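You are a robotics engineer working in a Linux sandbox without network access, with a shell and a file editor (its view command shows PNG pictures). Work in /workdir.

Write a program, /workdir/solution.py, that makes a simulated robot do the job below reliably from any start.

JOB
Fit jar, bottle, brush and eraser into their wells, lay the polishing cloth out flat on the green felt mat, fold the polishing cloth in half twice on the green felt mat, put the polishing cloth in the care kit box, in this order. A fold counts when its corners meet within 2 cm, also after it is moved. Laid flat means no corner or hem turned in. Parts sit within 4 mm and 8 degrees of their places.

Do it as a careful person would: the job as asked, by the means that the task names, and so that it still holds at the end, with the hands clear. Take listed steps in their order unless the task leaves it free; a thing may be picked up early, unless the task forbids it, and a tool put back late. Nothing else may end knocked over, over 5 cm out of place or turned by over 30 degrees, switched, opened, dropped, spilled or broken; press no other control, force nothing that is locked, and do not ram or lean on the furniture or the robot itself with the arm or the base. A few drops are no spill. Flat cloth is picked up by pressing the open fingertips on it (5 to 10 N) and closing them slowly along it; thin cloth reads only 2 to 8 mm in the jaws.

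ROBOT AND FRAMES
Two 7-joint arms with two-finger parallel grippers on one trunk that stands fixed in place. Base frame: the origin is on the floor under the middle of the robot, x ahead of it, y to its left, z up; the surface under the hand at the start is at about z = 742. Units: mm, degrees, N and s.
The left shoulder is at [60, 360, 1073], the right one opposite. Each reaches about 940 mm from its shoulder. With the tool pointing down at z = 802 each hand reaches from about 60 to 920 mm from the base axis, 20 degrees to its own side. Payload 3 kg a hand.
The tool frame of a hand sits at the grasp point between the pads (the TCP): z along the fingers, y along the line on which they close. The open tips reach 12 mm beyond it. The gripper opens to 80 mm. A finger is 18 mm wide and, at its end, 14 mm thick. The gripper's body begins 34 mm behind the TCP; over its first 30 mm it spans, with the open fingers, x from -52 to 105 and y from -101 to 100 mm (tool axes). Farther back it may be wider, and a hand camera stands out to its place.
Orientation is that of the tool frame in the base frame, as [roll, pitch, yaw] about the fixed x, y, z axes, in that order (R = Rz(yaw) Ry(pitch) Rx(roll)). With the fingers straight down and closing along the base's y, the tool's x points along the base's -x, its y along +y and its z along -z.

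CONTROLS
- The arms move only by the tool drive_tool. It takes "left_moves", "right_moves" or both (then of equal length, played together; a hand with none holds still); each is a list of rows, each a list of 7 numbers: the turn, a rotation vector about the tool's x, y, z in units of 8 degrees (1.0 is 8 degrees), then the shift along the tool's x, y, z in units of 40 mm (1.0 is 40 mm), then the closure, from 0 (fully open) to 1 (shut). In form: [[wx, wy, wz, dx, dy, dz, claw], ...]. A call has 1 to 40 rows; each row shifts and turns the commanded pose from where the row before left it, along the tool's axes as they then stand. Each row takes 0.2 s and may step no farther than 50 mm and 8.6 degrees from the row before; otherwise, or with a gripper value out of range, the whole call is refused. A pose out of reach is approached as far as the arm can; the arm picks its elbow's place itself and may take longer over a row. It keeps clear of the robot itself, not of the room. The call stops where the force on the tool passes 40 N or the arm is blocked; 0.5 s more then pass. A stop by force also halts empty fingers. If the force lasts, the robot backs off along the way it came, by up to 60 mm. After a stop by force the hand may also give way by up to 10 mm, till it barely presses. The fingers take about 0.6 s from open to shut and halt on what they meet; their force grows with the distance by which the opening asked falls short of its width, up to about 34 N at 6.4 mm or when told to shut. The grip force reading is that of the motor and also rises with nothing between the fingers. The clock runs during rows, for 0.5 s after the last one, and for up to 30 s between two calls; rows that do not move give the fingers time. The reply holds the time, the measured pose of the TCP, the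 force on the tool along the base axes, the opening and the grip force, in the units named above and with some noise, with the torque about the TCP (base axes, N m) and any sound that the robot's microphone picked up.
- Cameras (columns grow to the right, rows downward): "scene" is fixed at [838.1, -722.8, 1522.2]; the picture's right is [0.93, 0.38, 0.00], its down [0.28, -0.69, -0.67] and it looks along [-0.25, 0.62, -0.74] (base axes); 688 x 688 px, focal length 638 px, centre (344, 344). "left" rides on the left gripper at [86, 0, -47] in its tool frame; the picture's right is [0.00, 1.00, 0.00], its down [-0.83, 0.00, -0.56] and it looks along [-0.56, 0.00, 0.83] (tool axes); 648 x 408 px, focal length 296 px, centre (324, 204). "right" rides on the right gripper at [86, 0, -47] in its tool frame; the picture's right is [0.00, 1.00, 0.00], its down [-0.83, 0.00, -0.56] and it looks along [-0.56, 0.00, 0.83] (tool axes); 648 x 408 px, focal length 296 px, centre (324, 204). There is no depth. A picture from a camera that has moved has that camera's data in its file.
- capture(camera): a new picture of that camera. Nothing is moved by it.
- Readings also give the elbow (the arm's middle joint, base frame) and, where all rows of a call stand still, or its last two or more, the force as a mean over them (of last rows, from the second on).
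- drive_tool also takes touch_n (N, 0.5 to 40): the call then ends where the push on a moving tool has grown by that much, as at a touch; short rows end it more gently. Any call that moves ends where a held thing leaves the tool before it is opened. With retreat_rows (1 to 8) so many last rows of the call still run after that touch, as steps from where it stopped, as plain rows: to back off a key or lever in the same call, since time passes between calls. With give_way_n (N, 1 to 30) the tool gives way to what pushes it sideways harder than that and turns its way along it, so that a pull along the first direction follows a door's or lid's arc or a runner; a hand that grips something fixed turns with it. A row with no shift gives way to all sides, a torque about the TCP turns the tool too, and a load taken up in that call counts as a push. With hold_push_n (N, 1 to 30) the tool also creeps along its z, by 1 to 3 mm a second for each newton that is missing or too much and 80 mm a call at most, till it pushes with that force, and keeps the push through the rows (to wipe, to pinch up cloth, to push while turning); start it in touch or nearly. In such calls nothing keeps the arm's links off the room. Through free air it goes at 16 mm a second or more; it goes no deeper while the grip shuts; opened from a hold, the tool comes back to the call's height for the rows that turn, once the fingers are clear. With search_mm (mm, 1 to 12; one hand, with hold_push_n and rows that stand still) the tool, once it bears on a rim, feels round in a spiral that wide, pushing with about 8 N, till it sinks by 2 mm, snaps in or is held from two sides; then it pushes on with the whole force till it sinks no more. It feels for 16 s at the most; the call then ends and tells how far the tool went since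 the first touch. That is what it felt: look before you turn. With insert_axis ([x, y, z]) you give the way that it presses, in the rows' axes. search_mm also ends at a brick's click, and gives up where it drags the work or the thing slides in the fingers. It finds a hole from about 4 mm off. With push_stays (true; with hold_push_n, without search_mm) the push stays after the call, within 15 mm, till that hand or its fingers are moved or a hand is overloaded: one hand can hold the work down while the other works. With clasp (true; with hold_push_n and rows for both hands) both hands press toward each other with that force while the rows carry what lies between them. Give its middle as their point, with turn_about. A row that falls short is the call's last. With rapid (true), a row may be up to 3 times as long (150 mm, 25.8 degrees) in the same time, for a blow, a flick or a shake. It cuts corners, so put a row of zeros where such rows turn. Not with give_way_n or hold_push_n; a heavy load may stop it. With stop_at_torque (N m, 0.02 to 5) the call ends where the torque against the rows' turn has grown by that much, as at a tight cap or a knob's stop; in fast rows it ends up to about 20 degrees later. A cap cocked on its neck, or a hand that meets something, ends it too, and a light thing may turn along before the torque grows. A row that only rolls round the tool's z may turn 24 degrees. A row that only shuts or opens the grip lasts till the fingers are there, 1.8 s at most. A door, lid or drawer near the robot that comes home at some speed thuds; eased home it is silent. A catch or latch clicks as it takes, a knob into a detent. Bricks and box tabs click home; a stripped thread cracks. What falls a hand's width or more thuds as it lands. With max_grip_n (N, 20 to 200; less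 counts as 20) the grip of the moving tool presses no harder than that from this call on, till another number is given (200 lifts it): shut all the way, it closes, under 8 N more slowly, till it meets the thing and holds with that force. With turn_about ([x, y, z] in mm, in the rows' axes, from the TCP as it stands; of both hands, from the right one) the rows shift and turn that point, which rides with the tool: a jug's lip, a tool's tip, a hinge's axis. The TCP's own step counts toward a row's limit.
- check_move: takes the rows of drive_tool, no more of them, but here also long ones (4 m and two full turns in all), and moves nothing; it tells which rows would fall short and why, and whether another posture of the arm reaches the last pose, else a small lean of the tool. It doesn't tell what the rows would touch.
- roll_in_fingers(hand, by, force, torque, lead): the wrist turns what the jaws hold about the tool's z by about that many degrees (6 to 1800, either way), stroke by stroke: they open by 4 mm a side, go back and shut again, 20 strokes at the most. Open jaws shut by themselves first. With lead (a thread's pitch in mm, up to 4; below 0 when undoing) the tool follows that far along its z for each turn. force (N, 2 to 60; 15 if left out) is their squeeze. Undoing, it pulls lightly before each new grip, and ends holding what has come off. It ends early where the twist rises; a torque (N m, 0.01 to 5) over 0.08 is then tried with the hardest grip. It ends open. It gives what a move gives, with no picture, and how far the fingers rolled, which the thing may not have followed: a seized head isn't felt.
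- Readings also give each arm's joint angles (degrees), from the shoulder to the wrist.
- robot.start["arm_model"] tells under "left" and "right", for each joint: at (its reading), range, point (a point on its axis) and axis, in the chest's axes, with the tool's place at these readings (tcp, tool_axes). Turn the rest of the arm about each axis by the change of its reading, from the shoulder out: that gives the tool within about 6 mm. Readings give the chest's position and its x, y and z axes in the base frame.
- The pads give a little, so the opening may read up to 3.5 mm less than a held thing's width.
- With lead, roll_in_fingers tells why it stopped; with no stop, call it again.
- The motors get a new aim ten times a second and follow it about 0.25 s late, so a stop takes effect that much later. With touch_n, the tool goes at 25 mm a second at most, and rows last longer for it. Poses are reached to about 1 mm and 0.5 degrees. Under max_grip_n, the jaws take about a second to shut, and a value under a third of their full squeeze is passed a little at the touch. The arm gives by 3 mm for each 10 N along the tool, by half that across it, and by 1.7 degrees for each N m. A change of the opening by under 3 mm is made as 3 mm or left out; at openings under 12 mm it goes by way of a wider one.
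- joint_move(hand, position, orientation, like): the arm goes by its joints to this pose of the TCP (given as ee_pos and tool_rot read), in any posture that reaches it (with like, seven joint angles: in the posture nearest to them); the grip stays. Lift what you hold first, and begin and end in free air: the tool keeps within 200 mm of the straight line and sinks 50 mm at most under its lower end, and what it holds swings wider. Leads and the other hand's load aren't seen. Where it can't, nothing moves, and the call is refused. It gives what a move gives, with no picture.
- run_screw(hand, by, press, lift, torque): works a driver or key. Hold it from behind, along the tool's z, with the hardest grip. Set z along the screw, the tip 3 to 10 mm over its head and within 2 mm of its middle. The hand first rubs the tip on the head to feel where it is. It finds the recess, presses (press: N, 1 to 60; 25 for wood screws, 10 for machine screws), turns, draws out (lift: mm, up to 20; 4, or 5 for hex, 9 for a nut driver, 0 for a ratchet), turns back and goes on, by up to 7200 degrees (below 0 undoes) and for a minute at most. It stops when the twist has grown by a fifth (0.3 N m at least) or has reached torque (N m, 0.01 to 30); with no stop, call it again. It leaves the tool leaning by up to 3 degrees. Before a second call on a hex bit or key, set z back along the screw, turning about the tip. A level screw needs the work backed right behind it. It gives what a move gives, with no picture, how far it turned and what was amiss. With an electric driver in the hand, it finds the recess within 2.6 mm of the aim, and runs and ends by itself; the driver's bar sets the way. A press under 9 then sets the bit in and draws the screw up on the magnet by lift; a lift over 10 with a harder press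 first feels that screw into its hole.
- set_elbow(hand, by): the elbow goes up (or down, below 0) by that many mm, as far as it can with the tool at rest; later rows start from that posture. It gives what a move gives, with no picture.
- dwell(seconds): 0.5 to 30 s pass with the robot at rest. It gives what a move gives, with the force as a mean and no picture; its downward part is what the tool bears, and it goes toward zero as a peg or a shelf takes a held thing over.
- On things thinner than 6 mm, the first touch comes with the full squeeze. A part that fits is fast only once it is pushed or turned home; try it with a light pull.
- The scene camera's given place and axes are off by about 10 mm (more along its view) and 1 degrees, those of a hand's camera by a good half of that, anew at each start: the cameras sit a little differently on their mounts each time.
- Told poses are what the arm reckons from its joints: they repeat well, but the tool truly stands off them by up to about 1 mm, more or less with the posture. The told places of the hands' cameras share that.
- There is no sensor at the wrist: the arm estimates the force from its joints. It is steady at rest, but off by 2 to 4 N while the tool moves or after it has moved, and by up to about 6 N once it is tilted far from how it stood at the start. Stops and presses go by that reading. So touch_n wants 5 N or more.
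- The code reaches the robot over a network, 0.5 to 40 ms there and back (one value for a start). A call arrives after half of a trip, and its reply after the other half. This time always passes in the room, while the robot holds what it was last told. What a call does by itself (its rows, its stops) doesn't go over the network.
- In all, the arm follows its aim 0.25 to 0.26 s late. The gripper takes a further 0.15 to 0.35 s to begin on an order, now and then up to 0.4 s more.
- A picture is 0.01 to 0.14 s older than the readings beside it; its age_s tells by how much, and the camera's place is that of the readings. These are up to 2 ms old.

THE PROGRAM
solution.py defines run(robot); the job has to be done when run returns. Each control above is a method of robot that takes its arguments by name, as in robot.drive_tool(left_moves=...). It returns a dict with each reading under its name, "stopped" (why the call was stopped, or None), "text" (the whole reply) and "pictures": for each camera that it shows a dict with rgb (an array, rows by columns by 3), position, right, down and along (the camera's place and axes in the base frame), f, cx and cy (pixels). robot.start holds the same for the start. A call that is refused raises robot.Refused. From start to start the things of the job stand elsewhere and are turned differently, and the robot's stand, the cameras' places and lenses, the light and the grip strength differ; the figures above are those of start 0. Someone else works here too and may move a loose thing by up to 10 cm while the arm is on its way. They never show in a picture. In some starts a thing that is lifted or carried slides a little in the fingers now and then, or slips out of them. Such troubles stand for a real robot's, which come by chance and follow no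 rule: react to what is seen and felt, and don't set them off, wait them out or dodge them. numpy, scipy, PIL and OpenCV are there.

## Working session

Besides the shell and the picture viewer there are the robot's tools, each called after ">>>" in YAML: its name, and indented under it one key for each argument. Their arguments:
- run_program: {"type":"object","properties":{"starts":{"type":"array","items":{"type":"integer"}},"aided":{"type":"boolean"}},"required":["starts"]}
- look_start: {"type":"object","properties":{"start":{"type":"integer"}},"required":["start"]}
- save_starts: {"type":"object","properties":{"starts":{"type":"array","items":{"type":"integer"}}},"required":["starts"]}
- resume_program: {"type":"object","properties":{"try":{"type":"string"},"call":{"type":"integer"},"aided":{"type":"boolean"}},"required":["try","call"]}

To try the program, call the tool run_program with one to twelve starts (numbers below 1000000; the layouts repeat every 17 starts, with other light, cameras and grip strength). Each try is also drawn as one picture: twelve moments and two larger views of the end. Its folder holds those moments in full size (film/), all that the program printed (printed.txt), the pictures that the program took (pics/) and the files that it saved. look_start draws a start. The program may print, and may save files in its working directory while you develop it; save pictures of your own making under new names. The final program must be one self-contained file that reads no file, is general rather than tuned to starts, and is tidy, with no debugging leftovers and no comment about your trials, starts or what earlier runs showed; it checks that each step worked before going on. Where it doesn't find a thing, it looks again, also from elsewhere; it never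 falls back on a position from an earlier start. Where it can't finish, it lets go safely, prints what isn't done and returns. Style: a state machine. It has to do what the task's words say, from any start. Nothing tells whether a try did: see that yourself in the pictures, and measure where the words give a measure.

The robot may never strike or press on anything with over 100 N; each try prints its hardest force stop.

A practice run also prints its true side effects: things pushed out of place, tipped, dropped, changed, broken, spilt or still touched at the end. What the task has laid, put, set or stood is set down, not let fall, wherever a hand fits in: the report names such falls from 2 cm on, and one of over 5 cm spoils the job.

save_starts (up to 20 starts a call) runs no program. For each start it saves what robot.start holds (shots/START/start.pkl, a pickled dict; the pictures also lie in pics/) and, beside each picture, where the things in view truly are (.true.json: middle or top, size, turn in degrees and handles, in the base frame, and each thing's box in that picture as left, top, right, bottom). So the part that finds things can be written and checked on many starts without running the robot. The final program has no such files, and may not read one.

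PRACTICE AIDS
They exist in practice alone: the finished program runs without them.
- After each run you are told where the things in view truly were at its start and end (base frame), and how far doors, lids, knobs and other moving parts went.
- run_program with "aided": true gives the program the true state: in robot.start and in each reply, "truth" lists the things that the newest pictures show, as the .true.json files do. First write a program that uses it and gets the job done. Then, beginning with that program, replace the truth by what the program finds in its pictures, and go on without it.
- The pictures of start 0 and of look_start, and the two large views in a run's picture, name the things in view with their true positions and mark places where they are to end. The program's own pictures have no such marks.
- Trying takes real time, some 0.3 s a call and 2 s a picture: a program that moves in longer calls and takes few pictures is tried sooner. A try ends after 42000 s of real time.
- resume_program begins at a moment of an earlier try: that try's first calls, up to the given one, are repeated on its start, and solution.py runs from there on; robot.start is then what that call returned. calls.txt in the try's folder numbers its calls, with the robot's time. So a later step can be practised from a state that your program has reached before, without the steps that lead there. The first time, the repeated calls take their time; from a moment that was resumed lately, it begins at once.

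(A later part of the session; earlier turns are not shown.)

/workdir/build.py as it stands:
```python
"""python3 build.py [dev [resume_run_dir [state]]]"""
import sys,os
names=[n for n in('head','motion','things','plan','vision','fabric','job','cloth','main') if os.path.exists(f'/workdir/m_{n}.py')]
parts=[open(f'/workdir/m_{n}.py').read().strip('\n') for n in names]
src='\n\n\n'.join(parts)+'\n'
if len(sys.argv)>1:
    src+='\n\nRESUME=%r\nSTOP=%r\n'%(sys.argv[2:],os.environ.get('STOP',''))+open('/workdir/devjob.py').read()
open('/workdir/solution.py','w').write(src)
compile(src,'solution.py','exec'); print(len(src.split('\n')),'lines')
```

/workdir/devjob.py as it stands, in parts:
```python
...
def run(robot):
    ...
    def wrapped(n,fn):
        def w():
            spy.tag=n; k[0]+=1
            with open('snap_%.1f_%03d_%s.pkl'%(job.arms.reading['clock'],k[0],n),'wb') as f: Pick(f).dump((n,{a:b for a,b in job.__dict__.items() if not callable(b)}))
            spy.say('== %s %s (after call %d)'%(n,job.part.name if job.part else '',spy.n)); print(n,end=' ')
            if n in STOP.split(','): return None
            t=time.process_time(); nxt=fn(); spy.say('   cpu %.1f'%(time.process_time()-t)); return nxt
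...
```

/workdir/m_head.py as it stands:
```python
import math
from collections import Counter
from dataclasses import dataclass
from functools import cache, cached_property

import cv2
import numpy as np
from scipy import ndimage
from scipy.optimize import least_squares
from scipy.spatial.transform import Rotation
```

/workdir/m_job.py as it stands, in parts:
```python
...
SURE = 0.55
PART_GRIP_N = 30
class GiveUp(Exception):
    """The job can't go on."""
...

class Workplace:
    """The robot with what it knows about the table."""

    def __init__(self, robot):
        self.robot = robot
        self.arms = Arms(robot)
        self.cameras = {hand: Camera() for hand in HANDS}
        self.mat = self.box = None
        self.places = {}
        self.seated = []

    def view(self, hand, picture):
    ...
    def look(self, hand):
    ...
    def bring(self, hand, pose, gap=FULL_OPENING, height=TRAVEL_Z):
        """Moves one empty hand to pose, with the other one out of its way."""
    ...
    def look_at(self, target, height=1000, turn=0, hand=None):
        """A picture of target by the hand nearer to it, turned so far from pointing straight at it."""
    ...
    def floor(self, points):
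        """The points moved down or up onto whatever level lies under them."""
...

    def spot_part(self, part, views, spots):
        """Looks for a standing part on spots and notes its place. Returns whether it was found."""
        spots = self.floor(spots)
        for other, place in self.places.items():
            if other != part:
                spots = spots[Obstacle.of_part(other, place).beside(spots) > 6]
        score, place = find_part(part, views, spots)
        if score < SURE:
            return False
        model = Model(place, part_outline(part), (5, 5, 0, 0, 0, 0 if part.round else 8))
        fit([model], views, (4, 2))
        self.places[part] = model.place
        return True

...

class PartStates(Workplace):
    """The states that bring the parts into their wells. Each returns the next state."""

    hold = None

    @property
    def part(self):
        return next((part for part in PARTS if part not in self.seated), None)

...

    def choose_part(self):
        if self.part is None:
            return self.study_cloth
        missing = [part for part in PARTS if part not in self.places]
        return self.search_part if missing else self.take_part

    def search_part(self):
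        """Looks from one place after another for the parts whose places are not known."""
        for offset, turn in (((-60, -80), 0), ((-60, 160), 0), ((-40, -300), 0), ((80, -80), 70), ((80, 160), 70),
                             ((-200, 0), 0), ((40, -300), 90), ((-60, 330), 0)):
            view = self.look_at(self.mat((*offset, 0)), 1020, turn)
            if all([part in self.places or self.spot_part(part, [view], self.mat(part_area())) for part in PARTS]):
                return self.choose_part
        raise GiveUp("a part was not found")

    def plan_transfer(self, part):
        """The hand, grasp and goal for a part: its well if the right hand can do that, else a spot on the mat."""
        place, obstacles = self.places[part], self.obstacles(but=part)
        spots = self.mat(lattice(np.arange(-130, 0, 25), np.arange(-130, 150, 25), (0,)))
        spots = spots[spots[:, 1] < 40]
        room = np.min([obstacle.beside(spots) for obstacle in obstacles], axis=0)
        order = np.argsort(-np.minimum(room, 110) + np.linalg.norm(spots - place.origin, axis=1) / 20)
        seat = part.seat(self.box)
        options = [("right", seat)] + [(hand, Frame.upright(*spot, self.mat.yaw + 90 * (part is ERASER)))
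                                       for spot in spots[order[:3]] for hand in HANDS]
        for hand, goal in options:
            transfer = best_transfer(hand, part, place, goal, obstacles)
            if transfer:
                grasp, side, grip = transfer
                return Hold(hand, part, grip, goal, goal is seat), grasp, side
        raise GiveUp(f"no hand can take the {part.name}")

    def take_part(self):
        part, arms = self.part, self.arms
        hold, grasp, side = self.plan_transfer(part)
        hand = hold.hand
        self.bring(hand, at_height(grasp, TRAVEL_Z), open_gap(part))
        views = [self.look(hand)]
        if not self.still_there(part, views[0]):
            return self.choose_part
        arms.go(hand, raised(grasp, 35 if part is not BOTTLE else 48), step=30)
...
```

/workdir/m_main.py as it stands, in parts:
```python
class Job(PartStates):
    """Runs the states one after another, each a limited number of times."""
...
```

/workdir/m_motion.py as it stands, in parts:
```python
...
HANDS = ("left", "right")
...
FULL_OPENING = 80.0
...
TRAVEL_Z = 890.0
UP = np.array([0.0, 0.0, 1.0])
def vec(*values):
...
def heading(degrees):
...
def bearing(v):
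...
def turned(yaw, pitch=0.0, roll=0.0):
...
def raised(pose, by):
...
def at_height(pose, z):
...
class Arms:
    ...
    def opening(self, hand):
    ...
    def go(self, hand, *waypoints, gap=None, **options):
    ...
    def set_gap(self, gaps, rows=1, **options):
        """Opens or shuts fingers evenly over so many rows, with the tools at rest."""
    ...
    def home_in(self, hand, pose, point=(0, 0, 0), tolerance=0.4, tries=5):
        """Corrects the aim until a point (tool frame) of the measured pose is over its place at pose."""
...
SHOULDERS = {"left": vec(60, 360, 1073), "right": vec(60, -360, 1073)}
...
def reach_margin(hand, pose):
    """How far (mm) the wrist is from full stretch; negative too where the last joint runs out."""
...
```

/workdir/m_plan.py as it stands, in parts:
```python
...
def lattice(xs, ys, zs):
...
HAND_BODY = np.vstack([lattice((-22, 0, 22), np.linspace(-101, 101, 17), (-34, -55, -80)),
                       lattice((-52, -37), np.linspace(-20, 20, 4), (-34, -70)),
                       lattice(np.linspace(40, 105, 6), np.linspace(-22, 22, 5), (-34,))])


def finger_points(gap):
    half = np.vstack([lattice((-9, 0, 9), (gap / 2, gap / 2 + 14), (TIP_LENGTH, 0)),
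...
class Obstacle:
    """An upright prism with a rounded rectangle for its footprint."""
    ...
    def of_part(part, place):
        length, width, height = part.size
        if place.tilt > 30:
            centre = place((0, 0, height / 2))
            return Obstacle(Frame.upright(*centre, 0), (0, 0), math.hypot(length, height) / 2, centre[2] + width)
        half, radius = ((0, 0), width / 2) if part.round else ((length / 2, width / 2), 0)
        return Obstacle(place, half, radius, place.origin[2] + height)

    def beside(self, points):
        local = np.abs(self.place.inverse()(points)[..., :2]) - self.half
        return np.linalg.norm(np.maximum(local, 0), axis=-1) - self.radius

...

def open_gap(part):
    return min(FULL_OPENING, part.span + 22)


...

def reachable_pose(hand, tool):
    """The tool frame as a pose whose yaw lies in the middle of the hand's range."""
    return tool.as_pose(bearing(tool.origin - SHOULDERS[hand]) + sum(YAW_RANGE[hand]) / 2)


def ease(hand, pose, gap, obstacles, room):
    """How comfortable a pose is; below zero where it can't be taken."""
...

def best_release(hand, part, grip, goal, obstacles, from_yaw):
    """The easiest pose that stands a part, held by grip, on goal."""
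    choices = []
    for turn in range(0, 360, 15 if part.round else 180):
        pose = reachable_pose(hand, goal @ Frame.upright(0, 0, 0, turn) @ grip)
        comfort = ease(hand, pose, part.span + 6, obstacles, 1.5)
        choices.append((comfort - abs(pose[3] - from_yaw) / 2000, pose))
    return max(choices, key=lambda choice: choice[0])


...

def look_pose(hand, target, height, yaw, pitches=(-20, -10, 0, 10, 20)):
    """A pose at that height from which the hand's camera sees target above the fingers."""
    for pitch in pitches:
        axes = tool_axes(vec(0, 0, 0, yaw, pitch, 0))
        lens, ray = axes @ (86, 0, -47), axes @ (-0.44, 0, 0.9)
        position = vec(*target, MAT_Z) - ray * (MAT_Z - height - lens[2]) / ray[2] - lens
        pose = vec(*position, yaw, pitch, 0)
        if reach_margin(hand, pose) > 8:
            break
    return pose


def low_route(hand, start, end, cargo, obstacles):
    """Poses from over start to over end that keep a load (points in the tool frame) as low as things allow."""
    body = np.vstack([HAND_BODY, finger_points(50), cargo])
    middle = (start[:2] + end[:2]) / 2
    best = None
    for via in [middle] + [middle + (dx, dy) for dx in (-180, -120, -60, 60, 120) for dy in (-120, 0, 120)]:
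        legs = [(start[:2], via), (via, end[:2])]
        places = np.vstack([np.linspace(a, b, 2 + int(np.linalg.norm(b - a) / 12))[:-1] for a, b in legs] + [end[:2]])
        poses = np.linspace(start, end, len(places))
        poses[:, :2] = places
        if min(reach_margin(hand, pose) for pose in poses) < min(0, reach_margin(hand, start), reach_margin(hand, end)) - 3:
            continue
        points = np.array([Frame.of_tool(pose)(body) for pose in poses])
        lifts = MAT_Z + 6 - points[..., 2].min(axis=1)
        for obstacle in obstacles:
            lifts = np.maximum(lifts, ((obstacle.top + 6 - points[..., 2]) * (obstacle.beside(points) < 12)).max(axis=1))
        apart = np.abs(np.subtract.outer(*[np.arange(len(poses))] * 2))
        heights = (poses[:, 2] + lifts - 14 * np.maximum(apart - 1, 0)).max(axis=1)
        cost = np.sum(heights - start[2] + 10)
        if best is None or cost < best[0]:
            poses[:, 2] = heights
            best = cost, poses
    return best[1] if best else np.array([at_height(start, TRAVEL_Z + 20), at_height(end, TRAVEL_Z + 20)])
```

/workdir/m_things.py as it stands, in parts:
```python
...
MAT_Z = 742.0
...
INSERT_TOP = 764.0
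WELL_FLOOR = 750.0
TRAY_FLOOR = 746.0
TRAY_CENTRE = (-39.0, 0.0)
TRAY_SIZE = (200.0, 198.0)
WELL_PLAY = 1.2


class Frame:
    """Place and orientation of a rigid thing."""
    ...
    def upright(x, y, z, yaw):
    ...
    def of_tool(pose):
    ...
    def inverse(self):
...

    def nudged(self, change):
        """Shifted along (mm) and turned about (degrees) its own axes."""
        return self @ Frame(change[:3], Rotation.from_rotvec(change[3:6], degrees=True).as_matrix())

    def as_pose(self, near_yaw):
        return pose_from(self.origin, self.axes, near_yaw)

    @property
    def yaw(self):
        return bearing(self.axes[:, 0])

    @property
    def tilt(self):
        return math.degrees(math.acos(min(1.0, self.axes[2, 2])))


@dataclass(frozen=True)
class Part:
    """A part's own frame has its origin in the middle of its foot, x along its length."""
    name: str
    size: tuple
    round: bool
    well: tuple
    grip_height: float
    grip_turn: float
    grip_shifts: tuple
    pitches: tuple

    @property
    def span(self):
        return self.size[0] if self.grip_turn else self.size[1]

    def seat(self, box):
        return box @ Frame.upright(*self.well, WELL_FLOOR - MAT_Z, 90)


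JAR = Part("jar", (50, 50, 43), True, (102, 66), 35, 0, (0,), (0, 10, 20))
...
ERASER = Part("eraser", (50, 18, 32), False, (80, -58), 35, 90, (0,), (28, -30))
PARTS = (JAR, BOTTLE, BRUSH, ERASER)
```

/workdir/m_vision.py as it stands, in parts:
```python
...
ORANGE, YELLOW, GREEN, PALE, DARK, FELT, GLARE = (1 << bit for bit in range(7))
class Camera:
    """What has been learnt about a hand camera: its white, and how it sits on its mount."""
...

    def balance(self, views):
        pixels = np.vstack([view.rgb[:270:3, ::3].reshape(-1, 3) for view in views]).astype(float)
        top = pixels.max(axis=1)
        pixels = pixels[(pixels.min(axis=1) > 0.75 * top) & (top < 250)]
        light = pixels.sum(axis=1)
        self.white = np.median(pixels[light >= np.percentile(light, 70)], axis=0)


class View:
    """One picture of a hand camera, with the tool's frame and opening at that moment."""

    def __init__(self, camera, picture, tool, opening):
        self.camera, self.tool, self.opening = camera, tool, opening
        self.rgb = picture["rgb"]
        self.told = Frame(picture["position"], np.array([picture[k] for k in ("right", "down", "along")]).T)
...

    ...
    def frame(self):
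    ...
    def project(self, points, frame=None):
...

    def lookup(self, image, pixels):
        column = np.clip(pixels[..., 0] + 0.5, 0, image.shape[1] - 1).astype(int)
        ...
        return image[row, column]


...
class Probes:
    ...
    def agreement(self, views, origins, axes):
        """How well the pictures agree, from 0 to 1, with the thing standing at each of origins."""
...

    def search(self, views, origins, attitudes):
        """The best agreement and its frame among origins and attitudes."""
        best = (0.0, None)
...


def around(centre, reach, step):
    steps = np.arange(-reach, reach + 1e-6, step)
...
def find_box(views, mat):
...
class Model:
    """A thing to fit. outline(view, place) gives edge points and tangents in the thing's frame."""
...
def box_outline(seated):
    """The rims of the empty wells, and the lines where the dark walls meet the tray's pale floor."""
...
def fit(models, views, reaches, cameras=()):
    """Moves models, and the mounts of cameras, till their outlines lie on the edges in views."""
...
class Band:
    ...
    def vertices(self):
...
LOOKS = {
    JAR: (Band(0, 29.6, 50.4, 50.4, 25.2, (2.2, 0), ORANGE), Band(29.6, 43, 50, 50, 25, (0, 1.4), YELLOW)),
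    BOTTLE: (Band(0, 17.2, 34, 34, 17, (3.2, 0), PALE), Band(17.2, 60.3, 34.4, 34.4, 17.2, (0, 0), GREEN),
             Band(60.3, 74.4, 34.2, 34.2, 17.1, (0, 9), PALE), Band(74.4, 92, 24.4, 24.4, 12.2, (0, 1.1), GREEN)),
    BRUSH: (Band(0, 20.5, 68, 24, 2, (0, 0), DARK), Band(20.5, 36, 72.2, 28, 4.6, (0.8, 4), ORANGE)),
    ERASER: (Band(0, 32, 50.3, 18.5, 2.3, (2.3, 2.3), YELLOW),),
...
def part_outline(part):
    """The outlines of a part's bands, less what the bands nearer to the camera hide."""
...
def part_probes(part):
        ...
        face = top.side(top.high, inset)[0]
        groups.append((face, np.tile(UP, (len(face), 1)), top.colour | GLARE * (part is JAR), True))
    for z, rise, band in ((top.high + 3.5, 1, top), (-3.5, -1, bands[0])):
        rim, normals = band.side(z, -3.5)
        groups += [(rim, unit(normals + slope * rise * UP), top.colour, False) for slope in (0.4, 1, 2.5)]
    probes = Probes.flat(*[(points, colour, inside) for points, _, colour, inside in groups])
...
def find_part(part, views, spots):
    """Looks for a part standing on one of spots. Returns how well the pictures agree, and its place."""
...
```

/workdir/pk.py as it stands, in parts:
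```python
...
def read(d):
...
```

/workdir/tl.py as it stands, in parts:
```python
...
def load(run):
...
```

View /workdir/v/a.jpg

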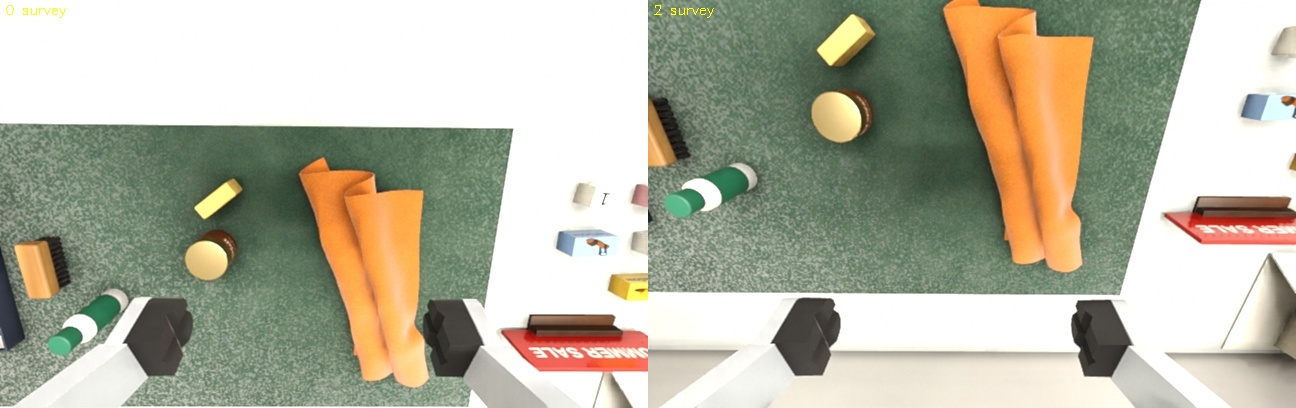

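```bash
cd /workdir && python3 - <<'E'
import re
def sub(f,a,b,cnt=1):
    s=open(f).read(); assert a in s,(f,a); open(f,'w').write(s.replace(a,b,cnt))
def between(f,a,b,new):
    s=open(f).read(); i=s.index(a); j=s.index(b,i) if b else len(s); open(f,'w').write(s[:i]+new+s[j:])
open('ed.py','w').write('''def sub(f,a,b,cnt=1):
    s=open(f).read(); assert a in s,(f,a); open(f,'w').write(s.replace(a,b,cnt))
def between(f,a,b,new):
    s=open(f).read(); i=s.index(a); j=s.index(b,i) if b else len(s); open(f,'w').write(s[:i]+new+s[j:])
''')
sub('m_head.py','from dataclasses import dataclass\nfrom functools import cache, cached_property\n','from copy import copy\nfrom dataclasses import dataclass\nfrom functools import cache, cached_property\nfrom itertools import product\n')
# things
between('m_things.py','    @property\n    def span(self):','    def seat(','''    @property
    def middle(self):
        return vec(0, 0, self.size[2] / 2)

    def span(self, grip):
        """The part's width between the fingers; grip is the tool's frame in the part's."""
        return np.abs(grip.axes[:, 1]) @ self.size

''')
sub('m_things.py','WELL_PLAY = 1.2\n','WELL_PLAY = 1.2\nUPRIGHT = 5.0\n')
# plan
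sub('m_plan.py','''(-34,))])


def finger''','''(-34,)),
                       lattice((-50, 0, 50), (-50, 0, 50), (-110, -160, -210))])


def finger''')
between('m_plan.py','        length, width, height = part.size\n        if place.tilt > 30','    def beside','''        if part.round and place.tilt < UPRIGHT:
            return Obstacle(place, (0, 0), part.size[0] / 2, place.origin[2] + part.size[2])
        halves = place.axes * part.size / 2
        longest = halves[:, np.argmax(np.linalg.norm(halves[:2], axis=0))]
        middle = Frame.upright(*place(part.middle), bearing(longest))
        extent = np.abs(middle.axes.T @ halves).sum(axis=1)
        return Obstacle(middle, extent[:2], 0, middle.origin[2] + extent[2])

''')
between('m_plan.py','def open_gap(','def reachable_pose','''def open_gap(part, grip):
    return min(FULL_OPENING, part.span(grip) + 22)


def corners(part):
    length, width, height = part.size
    return lattice((-length / 2, length / 2), (-width / 2, width / 2), (0, height))


def standing_grips(part, place):
    """Ways to hold a standing part: each the part's place and the tool's frame on it."""
    for turn, shift, pitch in product(range(0, 360, 15 if part.round else 180), part.grip_shifts, part.pitches):
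        grip = Frame.of_tool(vec(shift, 0, part.grip_height, part.grip_turn, pitch, 0))
        yield place @ Frame.upright(0, 0, 0, turn), grip


def fallen_grips(part, place):
    """Slanting holds across a level width of a fallen part, from which the wrist can stand it up."""
    for spin, turn in product((0, 180), (0,) if part.round else (0, 90)):
        side = place @ Frame.upright(0, 0, 0, spin)
        if abs((side.axes @ turned(turn))[2, 1]) > 0.5:
            continue
        for shift, drop, pitch in product((-8, 0, 8), (2, 10, 22), range(-65, 66, 10)):
            grip = Frame.of_tool(vec(*heading(turn) * shift, part.size[2] - drop, turn, pitch, 0))
            if (side @ grip).axes[2, 2] < -0.6 and grip.inverse()(corners(part))[:, 2].min() > -31:
                yield side, grip


''')
between('m_plan.py','def best_release(','def look_pose','''def best_release(hand, part, grip, goal, obstacles, from_yaw, may_lean=False):
    """The easiest pose that stands a part, held by grip, on goal; it may lean where it rights itself."""
    lean = 0.5 * math.degrees(math.atan2(min(part.size[:2]), part.size[2]))
    choices = []
    for turn, tilt in product(range(0, 360, 15 if part.round else 180), (0, lean, -lean) if may_lean else (0,)):
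        place = (goal @ Frame.upright(0, 0, 0, turn)).nudged(vec(0, 0, 0, *tilt * grip.axes[:, 1]))
        place.origin[2] += goal.origin[2] - place(corners(part))[:, 2].min()
        pose = reachable_pose(hand, place @ grip)
        comfort = ease(hand, pose, part.span(grip) + 6, obstacles, 1.5)
        choices.append((comfort - abs(pose[3] - from_yaw) / 2000 - abs(tilt) / 100, pose))
    return max(choices, key=lambda choice: choice[0])


def best_transfer(hand, part, place, goal, obstacles):
    """The grasp pose and the grip that make both taking and setting down easiest, or None."""
    fallen = place.tilt > UPRIGHT
    choices = []
    for side, grip in (fallen_grips if fallen else standing_grips)(part, place):
        grasp = reachable_pose(hand, side @ grip)
        taking = ease(hand, grasp, open_gap(part, grip), obstacles, 1.5 if fallen else 4.0)
        if taking > 0:
            outward = bearing(grasp[:2] - SHOULDERS[hand][:2])
            shallow = np.linalg.norm(grip.origin - part.middle) / 40 * fallen
            choices.append((taking - shallow - abs(grasp[4]) / 200 - abs(grasp[3] - outward) / 2000, grasp, side, grip))
    best = None
    for taking, grasp, side, grip in sorted(choices, key=lambda choice: -choice[0])[:40]:
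        setting, _ = best_release(hand, part, grip, goal, obstacles, grasp[3], fallen)
        if setting > -0.1 and (best is None or taking + setting > best[0]):
            best = (taking + setting, grasp, side, grip)
    return best and best[1:]


''')
between('m_plan.py','def low_route(',None,'''def low_route(hand, start, end, cargo, obstacles, headroom=15.0):
    """Poses from over start to over end that keep a load (points in the tool frame) as low as things allow."""
    body = np.vstack([HAND_BODY, finger_points(50), cargo])
    middle = (start + end) / 2
    best = None
    for detour in [(0, 0), *product((-180, -120, -60, 60, 120), (-120, 0, 120))]:
        via = middle + vec(*detour, 0, 0, 0, 0)
        legs = [np.linspace(a, b, 2 + int(np.linalg.norm((b - a) * (1, 1, 0, 4, 4, 4)) / 22))[:-1]
                for a, b in ((start, via), (via, end))]
        poses = np.vstack([*legs, end])
        margins = [reach_margin(hand, pose) for pose in poses]
        if best and min(margins) < min(0, margins[0], margins[-1]) - 3:
            continue
        points = np.array([Frame.of_tool(pose)(body) for pose in poses])
        lifts = MAT_Z - points[..., 2].min(axis=1)
        for obstacle in obstacles:
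            lifts = np.maximum(lifts, np.where(obstacle.beside(points) < 20, obstacle.top - points[..., 2], -np.inf).max(axis=1))
        apart = np.abs(np.subtract.outer(*[np.arange(len(poses))] * 2))
        poses[:, 2] = (poses[:, 2] + lifts + headroom - 22 * np.maximum(apart - 1, 0)).max(axis=1)
        cost = np.sum(poses[:, 2] - start[2] + 10)
        if best is None or cost < best[0]:
            best = cost, poses
    return best[1]
''')
# vision
between('m_vision.py','    def balance(','class View','''    def balance(self, views):
        """Takes the pale table for white; its tint comes from what is not overexposed."""
        pixels = np.vstack([view.rgb[::3, ::3].reshape(-1, 3) for view in views]).astype(float)
        pale = pixels[pixels.min(axis=1) > 0.75 * pixels.max(axis=1)]
        level = np.percentile(pale.mean(axis=1), 85)
        pale = pale[pale.max(axis=1) < 250]
        tint = np.median(pale[pale.sum(axis=1) >= np.percentile(pale.sum(axis=1), 90)], axis=0)
        self.white = tint / tint.mean() * (level if level < 250 else 290)


''')
sub('m_vision.py','''        self.camera, self.tool, self.opening = camera, tool, opening
''','''        self.camera, self.tool = camera, tool
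        self.screens = list(tool(finger_points(opening)).reshape(2, -1, 3))
''')
between('m_vision.py','    @property\n    def clear','    def lookup','''    def behind(self, *screens):
        """The same picture, less what further convex bodies (given by their points) hide."""
        view = copy(self)
        view.screens = self.screens + list(screens)
        return view

    @property
    def clear(self):
        """The part of the picture that the fingers and other screens leave free."""
        mask = np.ones(self.rgb.shape[:2], np.uint8)
        for screen in self.screens:
            if self.frame.inverse()(screen)[:, 2].min() > 5:
                cv2.fillConvexPoly(mask, cv2.convexHull(self.project(screen).astype(np.int32)), 0)
        return cv2.erode(mask, np.ones((9, 9)), borderValue=0) > 0

''')
between('m_vision.py','    def search(','def around','''    def search(self, views, spots, attitudes, pivot=(0, 0, 0)):
        """The best agreement and its frame among attitudes, with the thing's point pivot on one of spots."""
        best = (0.0, None)
        for axes, first in product(attitudes, range(0, len(spots), 2000)):
            origins = spots[first:first + 2000] - axes @ pivot
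            scores = self.agreement(views, origins, axes)
            if scores.max() > best[0]:
                best = (scores.max(), Frame(origins[scores.argmax()], axes))
        return best


''')
sub('m_vision.py','''        groups.append((face, np.tile(UP, (len(face), 1)), top.colour | GLARE * (part is JAR), True))
''','''        groups.append((face, np.tile(UP, (len(face), 1)), top.colour | GLARE * (part is JAR), True))
        face = bands[0].side(0, inset)[0]
        groups.append((face, np.tile(-UP, (len(face), 1)), bands[0].colour, True))
''')
open('m_vision.py','a').write('''

def find_fallen_part(part, views, spots):
    """Looks for a part in any attitude over one of spots. Returns how well the pictures agree, and its place."""
    probes = part_probes(part)
    colours = sum({band.colour for band in LOOKS[part]} - {PALE, DARK})
    votes = sum(view.lookup(view.classes & colours > 0, view.project(spots + 18 * UP)).astype(int) for view in views)
    spots = spots[votes >= min(2, len(views))]
    tips = [(pitch, 0) for pitch in (0, 30, 60, 90, 120, 180)] + [(0, roll) for roll in (30, 60, 90) if not part.round]
    nudges = [Rotation.from_rotvec(axis, degrees=True) for axis in np.vstack([np.eye(3), -np.eye(3), np.zeros(3)])]
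    best = (0.0, None)
    for tip in tips:
        height = np.abs(turned(0, *tip)[2]) @ part.size / 2
        attitudes = [turned(yaw, *tip) for yaw in range(0, 360, 24)]
        score, place = probes.search(views, spots + height * UP, attitudes, part.middle)
        for step in (6, 4, 4, 2, 2, 1) if score > 0.1 else ():
            score, place = probes.search(views, place(part.middle) + lattice(*[(-step, 0, step)] * 3),
                                         [place.axes @ (nudge ** (2 * step)).as_matrix() for nudge in nudges], part.middle)
        if score > best[0]:
            best = score, place
    return best


def plainest(part, place):
    """Of the frames that give a part the same look, the one that is nearest to upright and has a level y."""
    if part is ERASER and place.tilt > 90:
        place = place @ Frame((0, 0, part.size[2]), turned(0, 0, 180))
    return place @ Frame.upright(0, 0, 0, bearing(place.axes[2]) * part.round)
''')
between('m_job.py','@dataclass\nclass Hold','class Workplace','''@dataclass
class Hold:
    """A part in a hand: grip is the tool's frame in the part's, goal is where the part is going."""
    hand: str
    part: Part
    grip: Frame
    goal: Frame
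    into_well: bool
    may_lean: bool = False
    release: np.ndarray = None
    first_look: Frame = None
    misses: int = 0


''')
sub('m_job.py','''        self.places = {}
''','''        self.places = {}
        self.hints = {}
''')
between('m_job.py','    def spot_part(','class PartStates','''    def spots(self, part, points):
        """Those of the points, brought onto the floor, where no other part stands."""
        spots = self.floor(points)
        for other, place in self.places.items():
            if other != part:
                spots = spots[Obstacle.of_part(other, place).beside(spots) > 4]
        return spots

    def spot_part(self, part, views, points):
        """Looks for a part standing over one of the points and notes its place. Returns whether it was found."""
        score, place = find_part(part, views, self.spots(part, points))
        if score < SURE:
            return False
        model = Model(place, part_outline(part), (5, 5, 0, 0, 0, 0 if part.round else 8))
        fit([model], views, (4, 2))
        self.places[part] = model.place
        return True

    def doubt(self, part):
        """Forgets a part's place, but for where to look first."""
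        self.hints[part] = self.places.pop(part)(part.middle)

    def check_box(self, view):
        """Fits the box anew, after a search if need be. Returns whether it has moved."""
        view = view.behind(*[place(corners(part)) for part, place in self.places.items()])
        for start in (lambda: self.box, lambda: find_box([view], self.mat)[1]):
            model = Model(start() or self.box, box_outline(self.seated), (5, 5, 0, 0, 0, 2), darker_inside=True)
            fit([model], [view], (5, 2, 1))
            if model.support > 0.7:
                wells = [(*part.well, 0) for part in PARTS]
                if np.linalg.norm(model.place(wells) - self.box(wells), axis=1).max() < 1.5:
                    return False
                self.box = model.place
                self.places.update({part: part.seat(self.box) for part in self.seated})
                return True
        return False


''')
between('m_job.py','    def choose_part(',None,'''    def choose_part(self):
        if self.part is None:
            return self.study_cloth
        if self.hints:
            return self.inspect_part
        return self.take_part if len(self.places) == len(PARTS) else self.search_part

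    def search_part(self):
        """Looks from one place after another for a part whose place is not known."""
        part = next(part for part in PARTS if part not in self.places)
        area, best = self.mat(part_area()), (0.25, None)
        for offset, turn in (((-60, -80), 0), ((-60, 160), 0), ((-40, -300), 0), ((80, -80), 70), ((80, 160), 70),
                             ((-200, 0), 0), ((40, -300), 90), ((-60, 330), 0)):
            view = self.look_at(self.mat((*offset, 0)), 1020, turn)
            if self.spot_part(part, [view], area):
                return self.choose_part
            best = max(best, find_fallen_part(part, [view], self.spots(part, area[::3])), key=lambda found: found[0])
            if best[0] > SURE:
                break
        if best[1] is None:
            raise GiveUp(f"the {part.name} was not found")
        self.hints[part] = best[1](part.middle)
        return self.inspect_part

    def inspect_part(self):
        """Looks from three sides at the place where a part should be, and finds how it stands or lies."""
        part, hint = self.hints.popitem()
        views = [self.look_at(hint, 940, turn) for turn in (0, 70, 140)]
        self.check_box(views[0])
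        views = [view.behind(*[place(corners(other)) for other, place in self.places.items()]) for view in views]
        score, place = find_fallen_part(part, views, self.spots(part, around(hint, 130, 6)))
        if score > 0.25:
            model = Model(place, part_outline(part), (5, 5, 5, 8, 8, 0 if part.round else 8))
            fit([model], views, (5, 3, 2, 1))
            if model.support > 0.5:
                place = plainest(part, model.place)
                self.places[part] = Frame.upright(*place.origin, place.yaw) if place.tilt < UPRIGHT else place
                if part is self.part and np.linalg.norm(place.origin - part.seat(self.box).origin) < 3:
                    self.seated.append(part)
        return self.choose_part

    def free_places(self, part, near):
        """Places on the mat or in the tray where a part can be stood, the roomiest and nearest first."""
        spots = self.mat(lattice(np.arange(-130, 0, 25), np.arange(-130, 150, 25), (0,)))
        spots = spots[spots[:, 1] < 40]
        room = np.min([obstacle.beside(spots) for obstacle in self.obstacles(but=part)], axis=0)
        spots = np.vstack([spots, self.box((*TRAY_CENTRE, TRAY_FLOOR - MAT_Z))])
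        order = np.argsort(-np.minimum([*room, 95], 110) + np.linalg.norm(spots - near, axis=1) / 20)
        return [Frame.upright(*spots[k], self.mat.yaw + yaw) for k in order[:3] for yaw in (90 * (part is ERASER), 45, 135)]

    def plan_transfer(self, part):
        """The hand, grasp and goal for a part: its well if the right hand can do that, else a free place."""
        place, obstacles, seat = self.places[part], self.obstacles(but=part), part.seat(self.box)
        fallen = place.tilt > UPRIGHT
        options = [("right", seat)] * (not fallen) + list(product(HANDS[::-1], self.free_places(part, place.origin)))
        for hand, goal in options:
            transfer = best_transfer(hand, part, place, goal, obstacles)
            if transfer:
                grasp, side, grip = transfer
                return Hold(hand, part, grip, goal, goal is seat, fallen), grasp, side
        raise GiveUp(f"no hand can take the {part.name}")

    def take_part(self):
        part, arms = self.part, self.arms
        hold, grasp, side = self.plan_transfer(part)
        hand = hold.hand
        self.bring(hand, at_height(grasp, TRAVEL_Z), open_gap(part, hold.grip))
        views = [self.look(hand)]
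        if not self.still_there(part, views[0]):
            return self.choose_part
        arms.go(hand, at_height(grasp, max(grasp[2] + 35, Obstacle.of_part(part, side).top + 20)), step=30)
        views.append(self.look(hand))
        model = Model(side, part_outline(part), (2, 2, 2, 1, 1, 1) if hold.may_lean else (5, 5, 0, 0, 0, 0 if part.round else 5))
        fit([model], views, (5, 2, 1))
        self.doubt(part)
        if model.support < 0.55:
            return self.choose_part
        grasp = (model.place @ hold.grip).as_pose(grasp[3])
        arms.go(hand, raised(grasp, 25), step=25, rest=0)
        if arms.go(hand, grasp, step=5, touch_n=10):
            return self.choose_part
        arms.home_in(hand, grasp, tolerance=0.8, tries=3)
        arms.set_gap({hand: 0}, max_grip_n=PART_GRIP_N)
        miss = model.place.inverse()(arms.pose(hand)[:3]) - hold.grip.origin
        closing = hold.grip.axes[:, 1]
        hold.grip = Frame(hold.grip.origin + miss - closing * (miss @ closing), hold.grip.axes)
        self.hold = hold
        if not self.holding():
            return self.let_go
        hold.first_look = self.in_hand(self.look(hand), hold.grip.inverse(), [(0, 0)], 2)
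        return self.carry_part

    def still_there(self, part, view):
        """Checks the loose parts in a close picture; False if the part to take or a neighbour has been moved."""
        for other, place in list(self.places.items()):
            if other in self.seated or (other != part and not view.lookup(view.clear, view.project(place(corners(other)))).all()):
                continue
            model = Model(place, part_outline(other), (3, 3, 0, 0, 0, 0))
            fit([model], [view], (4, 2))
            if model.support < 0.6 and part_probes(other).agreement([view], place.origin[None], place.axes)[0] < 0.3:
                self.doubt(other)
        return not self.hints

    def holding(self):
        return -6 < self.arms.opening(self.hold.hand) - self.hold.part.span(self.hold.grip) < 4

    def in_hand(self, view, start, slides, slack):
        """The held part's frame in the tool's: the best fit from start on, with each of some slides (ahead, up)."""
        closing = self.hold.grip.axes[:, 1]
        freedom = (*(0.4 + slack * (1 - np.abs(closing))), *(slack * np.abs(closing)))
        models = [Model(view.tool @ start.nudged(vec(*(ahead * np.cross(closing, UP) + up * UP), 0, 0, 0)),
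                        part_outline(self.hold.part), freedom) for ahead, up in slides]
        for model in models:
            fit([model], [view], (4, 2, 1))
        best = max(enumerate(models), key=lambda pair: pair[1].support - 0.01 * pair[0])[1]
        return view.tool.inverse() @ best.place

    def slid_grip(self, view):
        """The grip as it is now, judged by how the part has shifted in the picture since it was taken."""
        hold = self.hold
        now = self.in_hand(view, hold.first_look, [(0, 0), (0, -6), (7, -4), (-7, -4), (0, -12)], 5)
        return hold.grip @ hold.first_look @ now.inverse()

    def carry_part(self):
        hold, arms = self.hold, self.arms
        start, obstacles = arms.aim[hold.hand], self.obstacles()
        _, hold.release = best_release(hold.hand, hold.part, hold.grip, hold.goal, obstacles, start[3], hold.may_lean)
        hover = raised(hold.release, 15 + (INSERT_TOP - WELL_FLOOR) * hold.into_well)
        cargo = hold.grip.inverse()(np.vstack([band.vertices[::5] for band in LOOKS[hold.part]]))
        arms.go(hold.hand, *low_route(hold.hand, start, hover, cargo, obstacles), hover, step=35)
        if not self.holding():
            return self.let_go
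        return self.insert_part if hold.into_well else self.stand_part

    def insert_part(self):
        """Lowers the part into its well; where it meets the rim, it comes again a little to one side."""
        hold, arms = self.hold, self.arms
        hand, view = hold.hand, self.look(hold.hand)
        if self.check_box(view.behind((view.tool @ hold.grip.inverse())(corners(hold.part)))):
            hold.goal = hold.part.seat(self.box)
            return self.carry_part
        seat = Frame.of_tool(hold.release) @ hold.grip.inverse()
        grip = self.slid_grip(view)
        slide = hold.grip @ grip.inverse()
        if hold.misses >= 9 or slide.tilt > 12 or slide.origin[2] < -10:
            hold.goal, hold.into_well = self.free_places(hold.part, seat.origin)[0], False
            return self.carry_part
        if (np.linalg.norm(slide.origin[:2]) < 2 and slide.tilt < 3) or hold.misses == 1:
            grip = Frame(hold.grip.origin - slide.origin[2] * UP, hold.grip.axes)
        offset = heading(135 * hold.misses) * np.clip(0.3 * hold.misses + 0.5, 0, 2.2) * (hold.misses > 1)
        release = (seat @ grip).as_pose(hold.release[3]) + vec(*offset, 0, 0, 0, 0)
        depth = INSERT_TOP - WELL_FLOOR
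        arms.go(hand, raised(release, depth + 5), step=8)
        arms.home_in(hand, raised(release, depth + 5), grip.inverse().origin)
        entry = arms.aim[hand]
        if not arms.go(hand, raised(entry, -10), step=2.5, rest=0, touch_n=6):
            arms.go(hand, raised(entry, -depth - 9), step=3, rest=0, touch_n=7)
        if not self.holding() or arms.pose(hand)[2] < release[2] + depth / 2:
            return self.let_go
        hold.misses += 1
        arms.go(hand, raised(release, depth + 8), step=8)
        return self.insert_part if self.holding() else self.let_go

    def stand_part(self):
        hold = self.hold
        self.arms.go(hold.hand, raised(hold.release, -6), step=3, rest=0, touch_n=6)
        return self.let_go

    def let_go(self):
        """Opens the fingers, lifts them clear, and sees whether the part sits in its well."""
        hold, arms, self.hold = self.hold, self.arms, None
        hand, part = hold.hand, hold.part
        pose = arms.aim[hand]
        self.hints[part] = (Frame.of_tool(pose) @ hold.grip.inverse())(part.middle)
        if arms.opening(hand) > 15:
            arms.set_gap({hand: min(FULL_OPENING, arms.opening(hand) + (8 if hold.into_well else 20))})
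        arms.go(hand, at_height(pose, max(pose[2], TRAVEL_Z)), step=25)
        if hold.into_well:
            model = Model(part.seat(self.box), part_outline(part), (1, 1, 6, 0, 0, 0))
            fit([model], [self.look(hand)], (5, 2, 1))
            if model.support > 0.6 and abs(model.place.origin[2] - WELL_FLOOR) < 2.5:
                del self.hints[part]
                self.places[part] = part.seat(self.box)
                self.seated.append(part)
        return self.choose_part


def part_area():
    return lattice(np.arange(-300, 240, 5), np.arange(-450, 450, 5), (0,))
''')
E
cat > t4.py <<'E'
from tl import *
for run in sorted(glob.glob('/workdir/runs/054*')):
    J,S,V=load(run)
    C={h:Camera() for h in HANDS}
    for h in HANDS: C[h].balance([v for v in V[:4] if v.hand==h]); print(h,C[h].white,J.cameras[h].white,end=' ')
    print()
    for n,s in S:
        if n not in('insert_part','check_seat'): continue
        K=Job.__new__(Job); K.__dict__.update(s)
        v=[v for v in V if v.tag==n and abs(v.clock-s['arms'].reading['clock'])<.1][0]
        view=v.behind(*[place(corners(part)) for part, place in K.places.items()]); h=s.get('hold')
        if h:
            view=view.behind((v.tool@h.grip.inverse())(corners(h.part)))
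            model = Model(K.box, box_outline(K.seated), (5, 5, 0, 0, 0, 2), darker_inside=True); fit([model],[view],(5,2,1))
            w=(*h.part.well,0); print(run[-7:],h.part.name,'box %.2f'%model.support,model.place(w)-K.box(w),'%.1f'%(model.place.yaw-K.box.yaw),'vs truth',K.box.origin-v.truth['box']['centre'])
        else:
            model = Model(K.part.seat(K.box), part_outline(K.part), (1, 1, 6, 0, 0, 0)); fit([model],[v],(5,2,1)); print('    seat %.2f'%model.support,model.place.origin-K.part.seat(K.box).origin)
E
python3 t4.py
```

```text
left [233.7 223.  208.4] [237. 226. 211.] right [202.3 188.4 175.3] [206. 192. 176.] Traceback (most recent call last):
  File "/workdir/t4.py", line 14, in <module>
    model = Model(K.box, box_outline(K.seated), (5, 5, 0, 0, 0, 2), darker_inside=True); fit([model],[view],(5,2,1))
                  ^^^^^
AttributeError: 'Job' object has no attribute 'box'
```

```bash
cd /workdir && sed -i 's/if not callable(b)}/if type(b).__name__!="function"}/' devjob.py && python3 - <<'E'
from ed import *
sub('t4.py',"K.__dict__.update(s)\n","K.__dict__.update(s); K.box=J.places[JAR]@Frame.upright(*JAR.well,8,90).inverse() if JAR in J.seated else J.hold.goal@Frame.upright(*JAR.well,8,90).inverse()\n")
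E
python3 t4.py
```

```text
left [233.7 223.  208.4] [237. 226. 211.] right [202.3 188.4 175.3] [206. 192. 176.] 
_start0 jar box 1.00 [-0.   0.1  0. ] 0.0 vs truth [  0.5  -0.8 -13. ]
    seat 0.77 [-0.   0.6  1.3]
_start0 bottle box 1.00 [0.2 0.1 0. ] -0.1 vs truth [  0.5  -0.8 -13. ]
    seat 0.86 [ 0.4 -0.3  0.3]
_start0 brush box 0.80 [-0.5  0.3  0. ] 0.2 vs truth [  0.5  -0.8 -13. ]
    seat 0.86 [ 0.6  1.3 -0.3]
_start0 eraser box 0.05 [0.1 1.2 0. ] 0.1 vs truth [  0.5  -0.8 -13. ]
    seat 0.67 [-0.4  0.2 -1. ]
left [300.  293.7 276.3] [137. 150. 132.] right [170. 170. 163.] [179. 179. 171.] 
start13 jar box 1.00 [-0.1  0.4  0. ] 0.1 vs truth [  0.9  -0.4 -13. ]
    seat 0.76 [-0.5  0.4  1. ]
start13 bottle box 1.00 [-0.2  0.2  0. ] -0.0 vs truth [  0.9  -0.4 -13. ]
    seat 0.81 [ 0.6  0.7 -0. ]
start13 brush box 0.98 [-0.   0.5  0. ] -0.1 vs truth [ -0.1  -0.4 -13. ]
    seat 0.86 [ 0.3  0.3 -0.5]
start13 eraser box 0.15 [0.1 0.7 0. ] 0.1 vs truth [ -0.1  -0.4 -13. ]
    seat 0.79 [-1.9  0.1  1.7]
left [186.5 183.6 173.9] [189. 185. 176.] right [179.9 175.4 164.6] [180. 174. 162.] 
start14 jar box 1.00 [-0.5  0.3  0. ] 0.0 vs truth [  0.7  -0.5 -13. ]
    seat 0.80 [-1.2  0.4  1.3]
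start14 bottle box 1.00 [-0.4  0.1  0. ] -0.0 vs truth [  0.7  -0.5 -13. ]
    seat 0.80 [-0.   0.2  0.2]
start14 brush box 0.94 [-0.5  0.2  0. ] -0.1 vs truth [  0.7  -0.5 -13. ]
    seat 0.86 [ 0.8  0.9 -0.7]
start14 eraser box 0.55 [ 1.6 -0.2  0. ] -0.2 vs truth [  0.7  -0.5 -13. ]
    seat 0.74 [-0.3  0.3 -1.2]
left [208.6 194.  174.5] [210. 194. 174.] right [240.8 224.4 197.8] [225. 208. 181.] 
_start3 jar box 1.00 [-0.2 -0.4  0. ] 0.0 vs truth [ -0.4  -0.8 -13. ]
    seat 0.78 [-0.2 -0.7  0.5]
_start3 bottle box 1.00 [ 0.  -0.2  0. ] -0.1 vs truth [ -0.4  -0.8 -13. ]
    seat 0.86 [-0.4 -0.8  0.1]
_start3 brush box 0.93 [-0.1  0.3  0. ] -0.0 vs truth [ -0.4  -0.8 -13. ]
    seat 0.86 [ 0.5 -0.1 -0.3]
_start3 eraser box 0.10 [0.2 0.4 0. ] 0.2 vs truth [ -0.4  -0.8 -13. ]
    seat 0.67 [ 0.9 -0.8 -0. ]
left [188.7 184.9 175.3] [193. 189. 179.] right [176.  169.6 160.4] [172. 165. 154.] 
_start8 jar box 1.00 [-0.3 -0.   0. ] 0.1 vs truth [ -0.   -0.4 -13. ]
left [177.6 177.6 171.8] [178. 178. 172.] right [169.9 169.9 166.2] [167. 167. 161.] 
_start9 jar box 1.00 [0.2 0.  0. ] -0.1 vs truth [ -0.4   0.2 -13. ]
    seat 0.78 [-0.3 -1.1  1.2]
_start9 bottle box 1.00 [0.3 0.1 0. ] -0.1 vs truth [ -0.4   0.2 -13. ]
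    seat 0.81 [ 0.5 -0.2 -0.3]
_start9 brush box 0.90 [ 1.8 -0.9  0. ] 0.9 vs truth [ -2.4   2.2 -13. ]
```

```bash
cd /workdir && python3 - <<'E'
from ed import *
sub('m_job.py','''            model = Model(part.seat(self.box), part_outline(part), (1, 1, 6, 0, 0, 0))
            fit([model], [self.look(hand)], (5, 2, 1))
''','''            view = self.look(hand)
            self.check_box(view.behind(part.seat(self.box)(corners(part))))
            model = Model(part.seat(self.box), part_outline(part), (1, 1, 6, 0, 0, 0))
            fit([model], [view], (5, 2, 1))
''')
E
python3 build.py dev
```

```text
1283 lines
```

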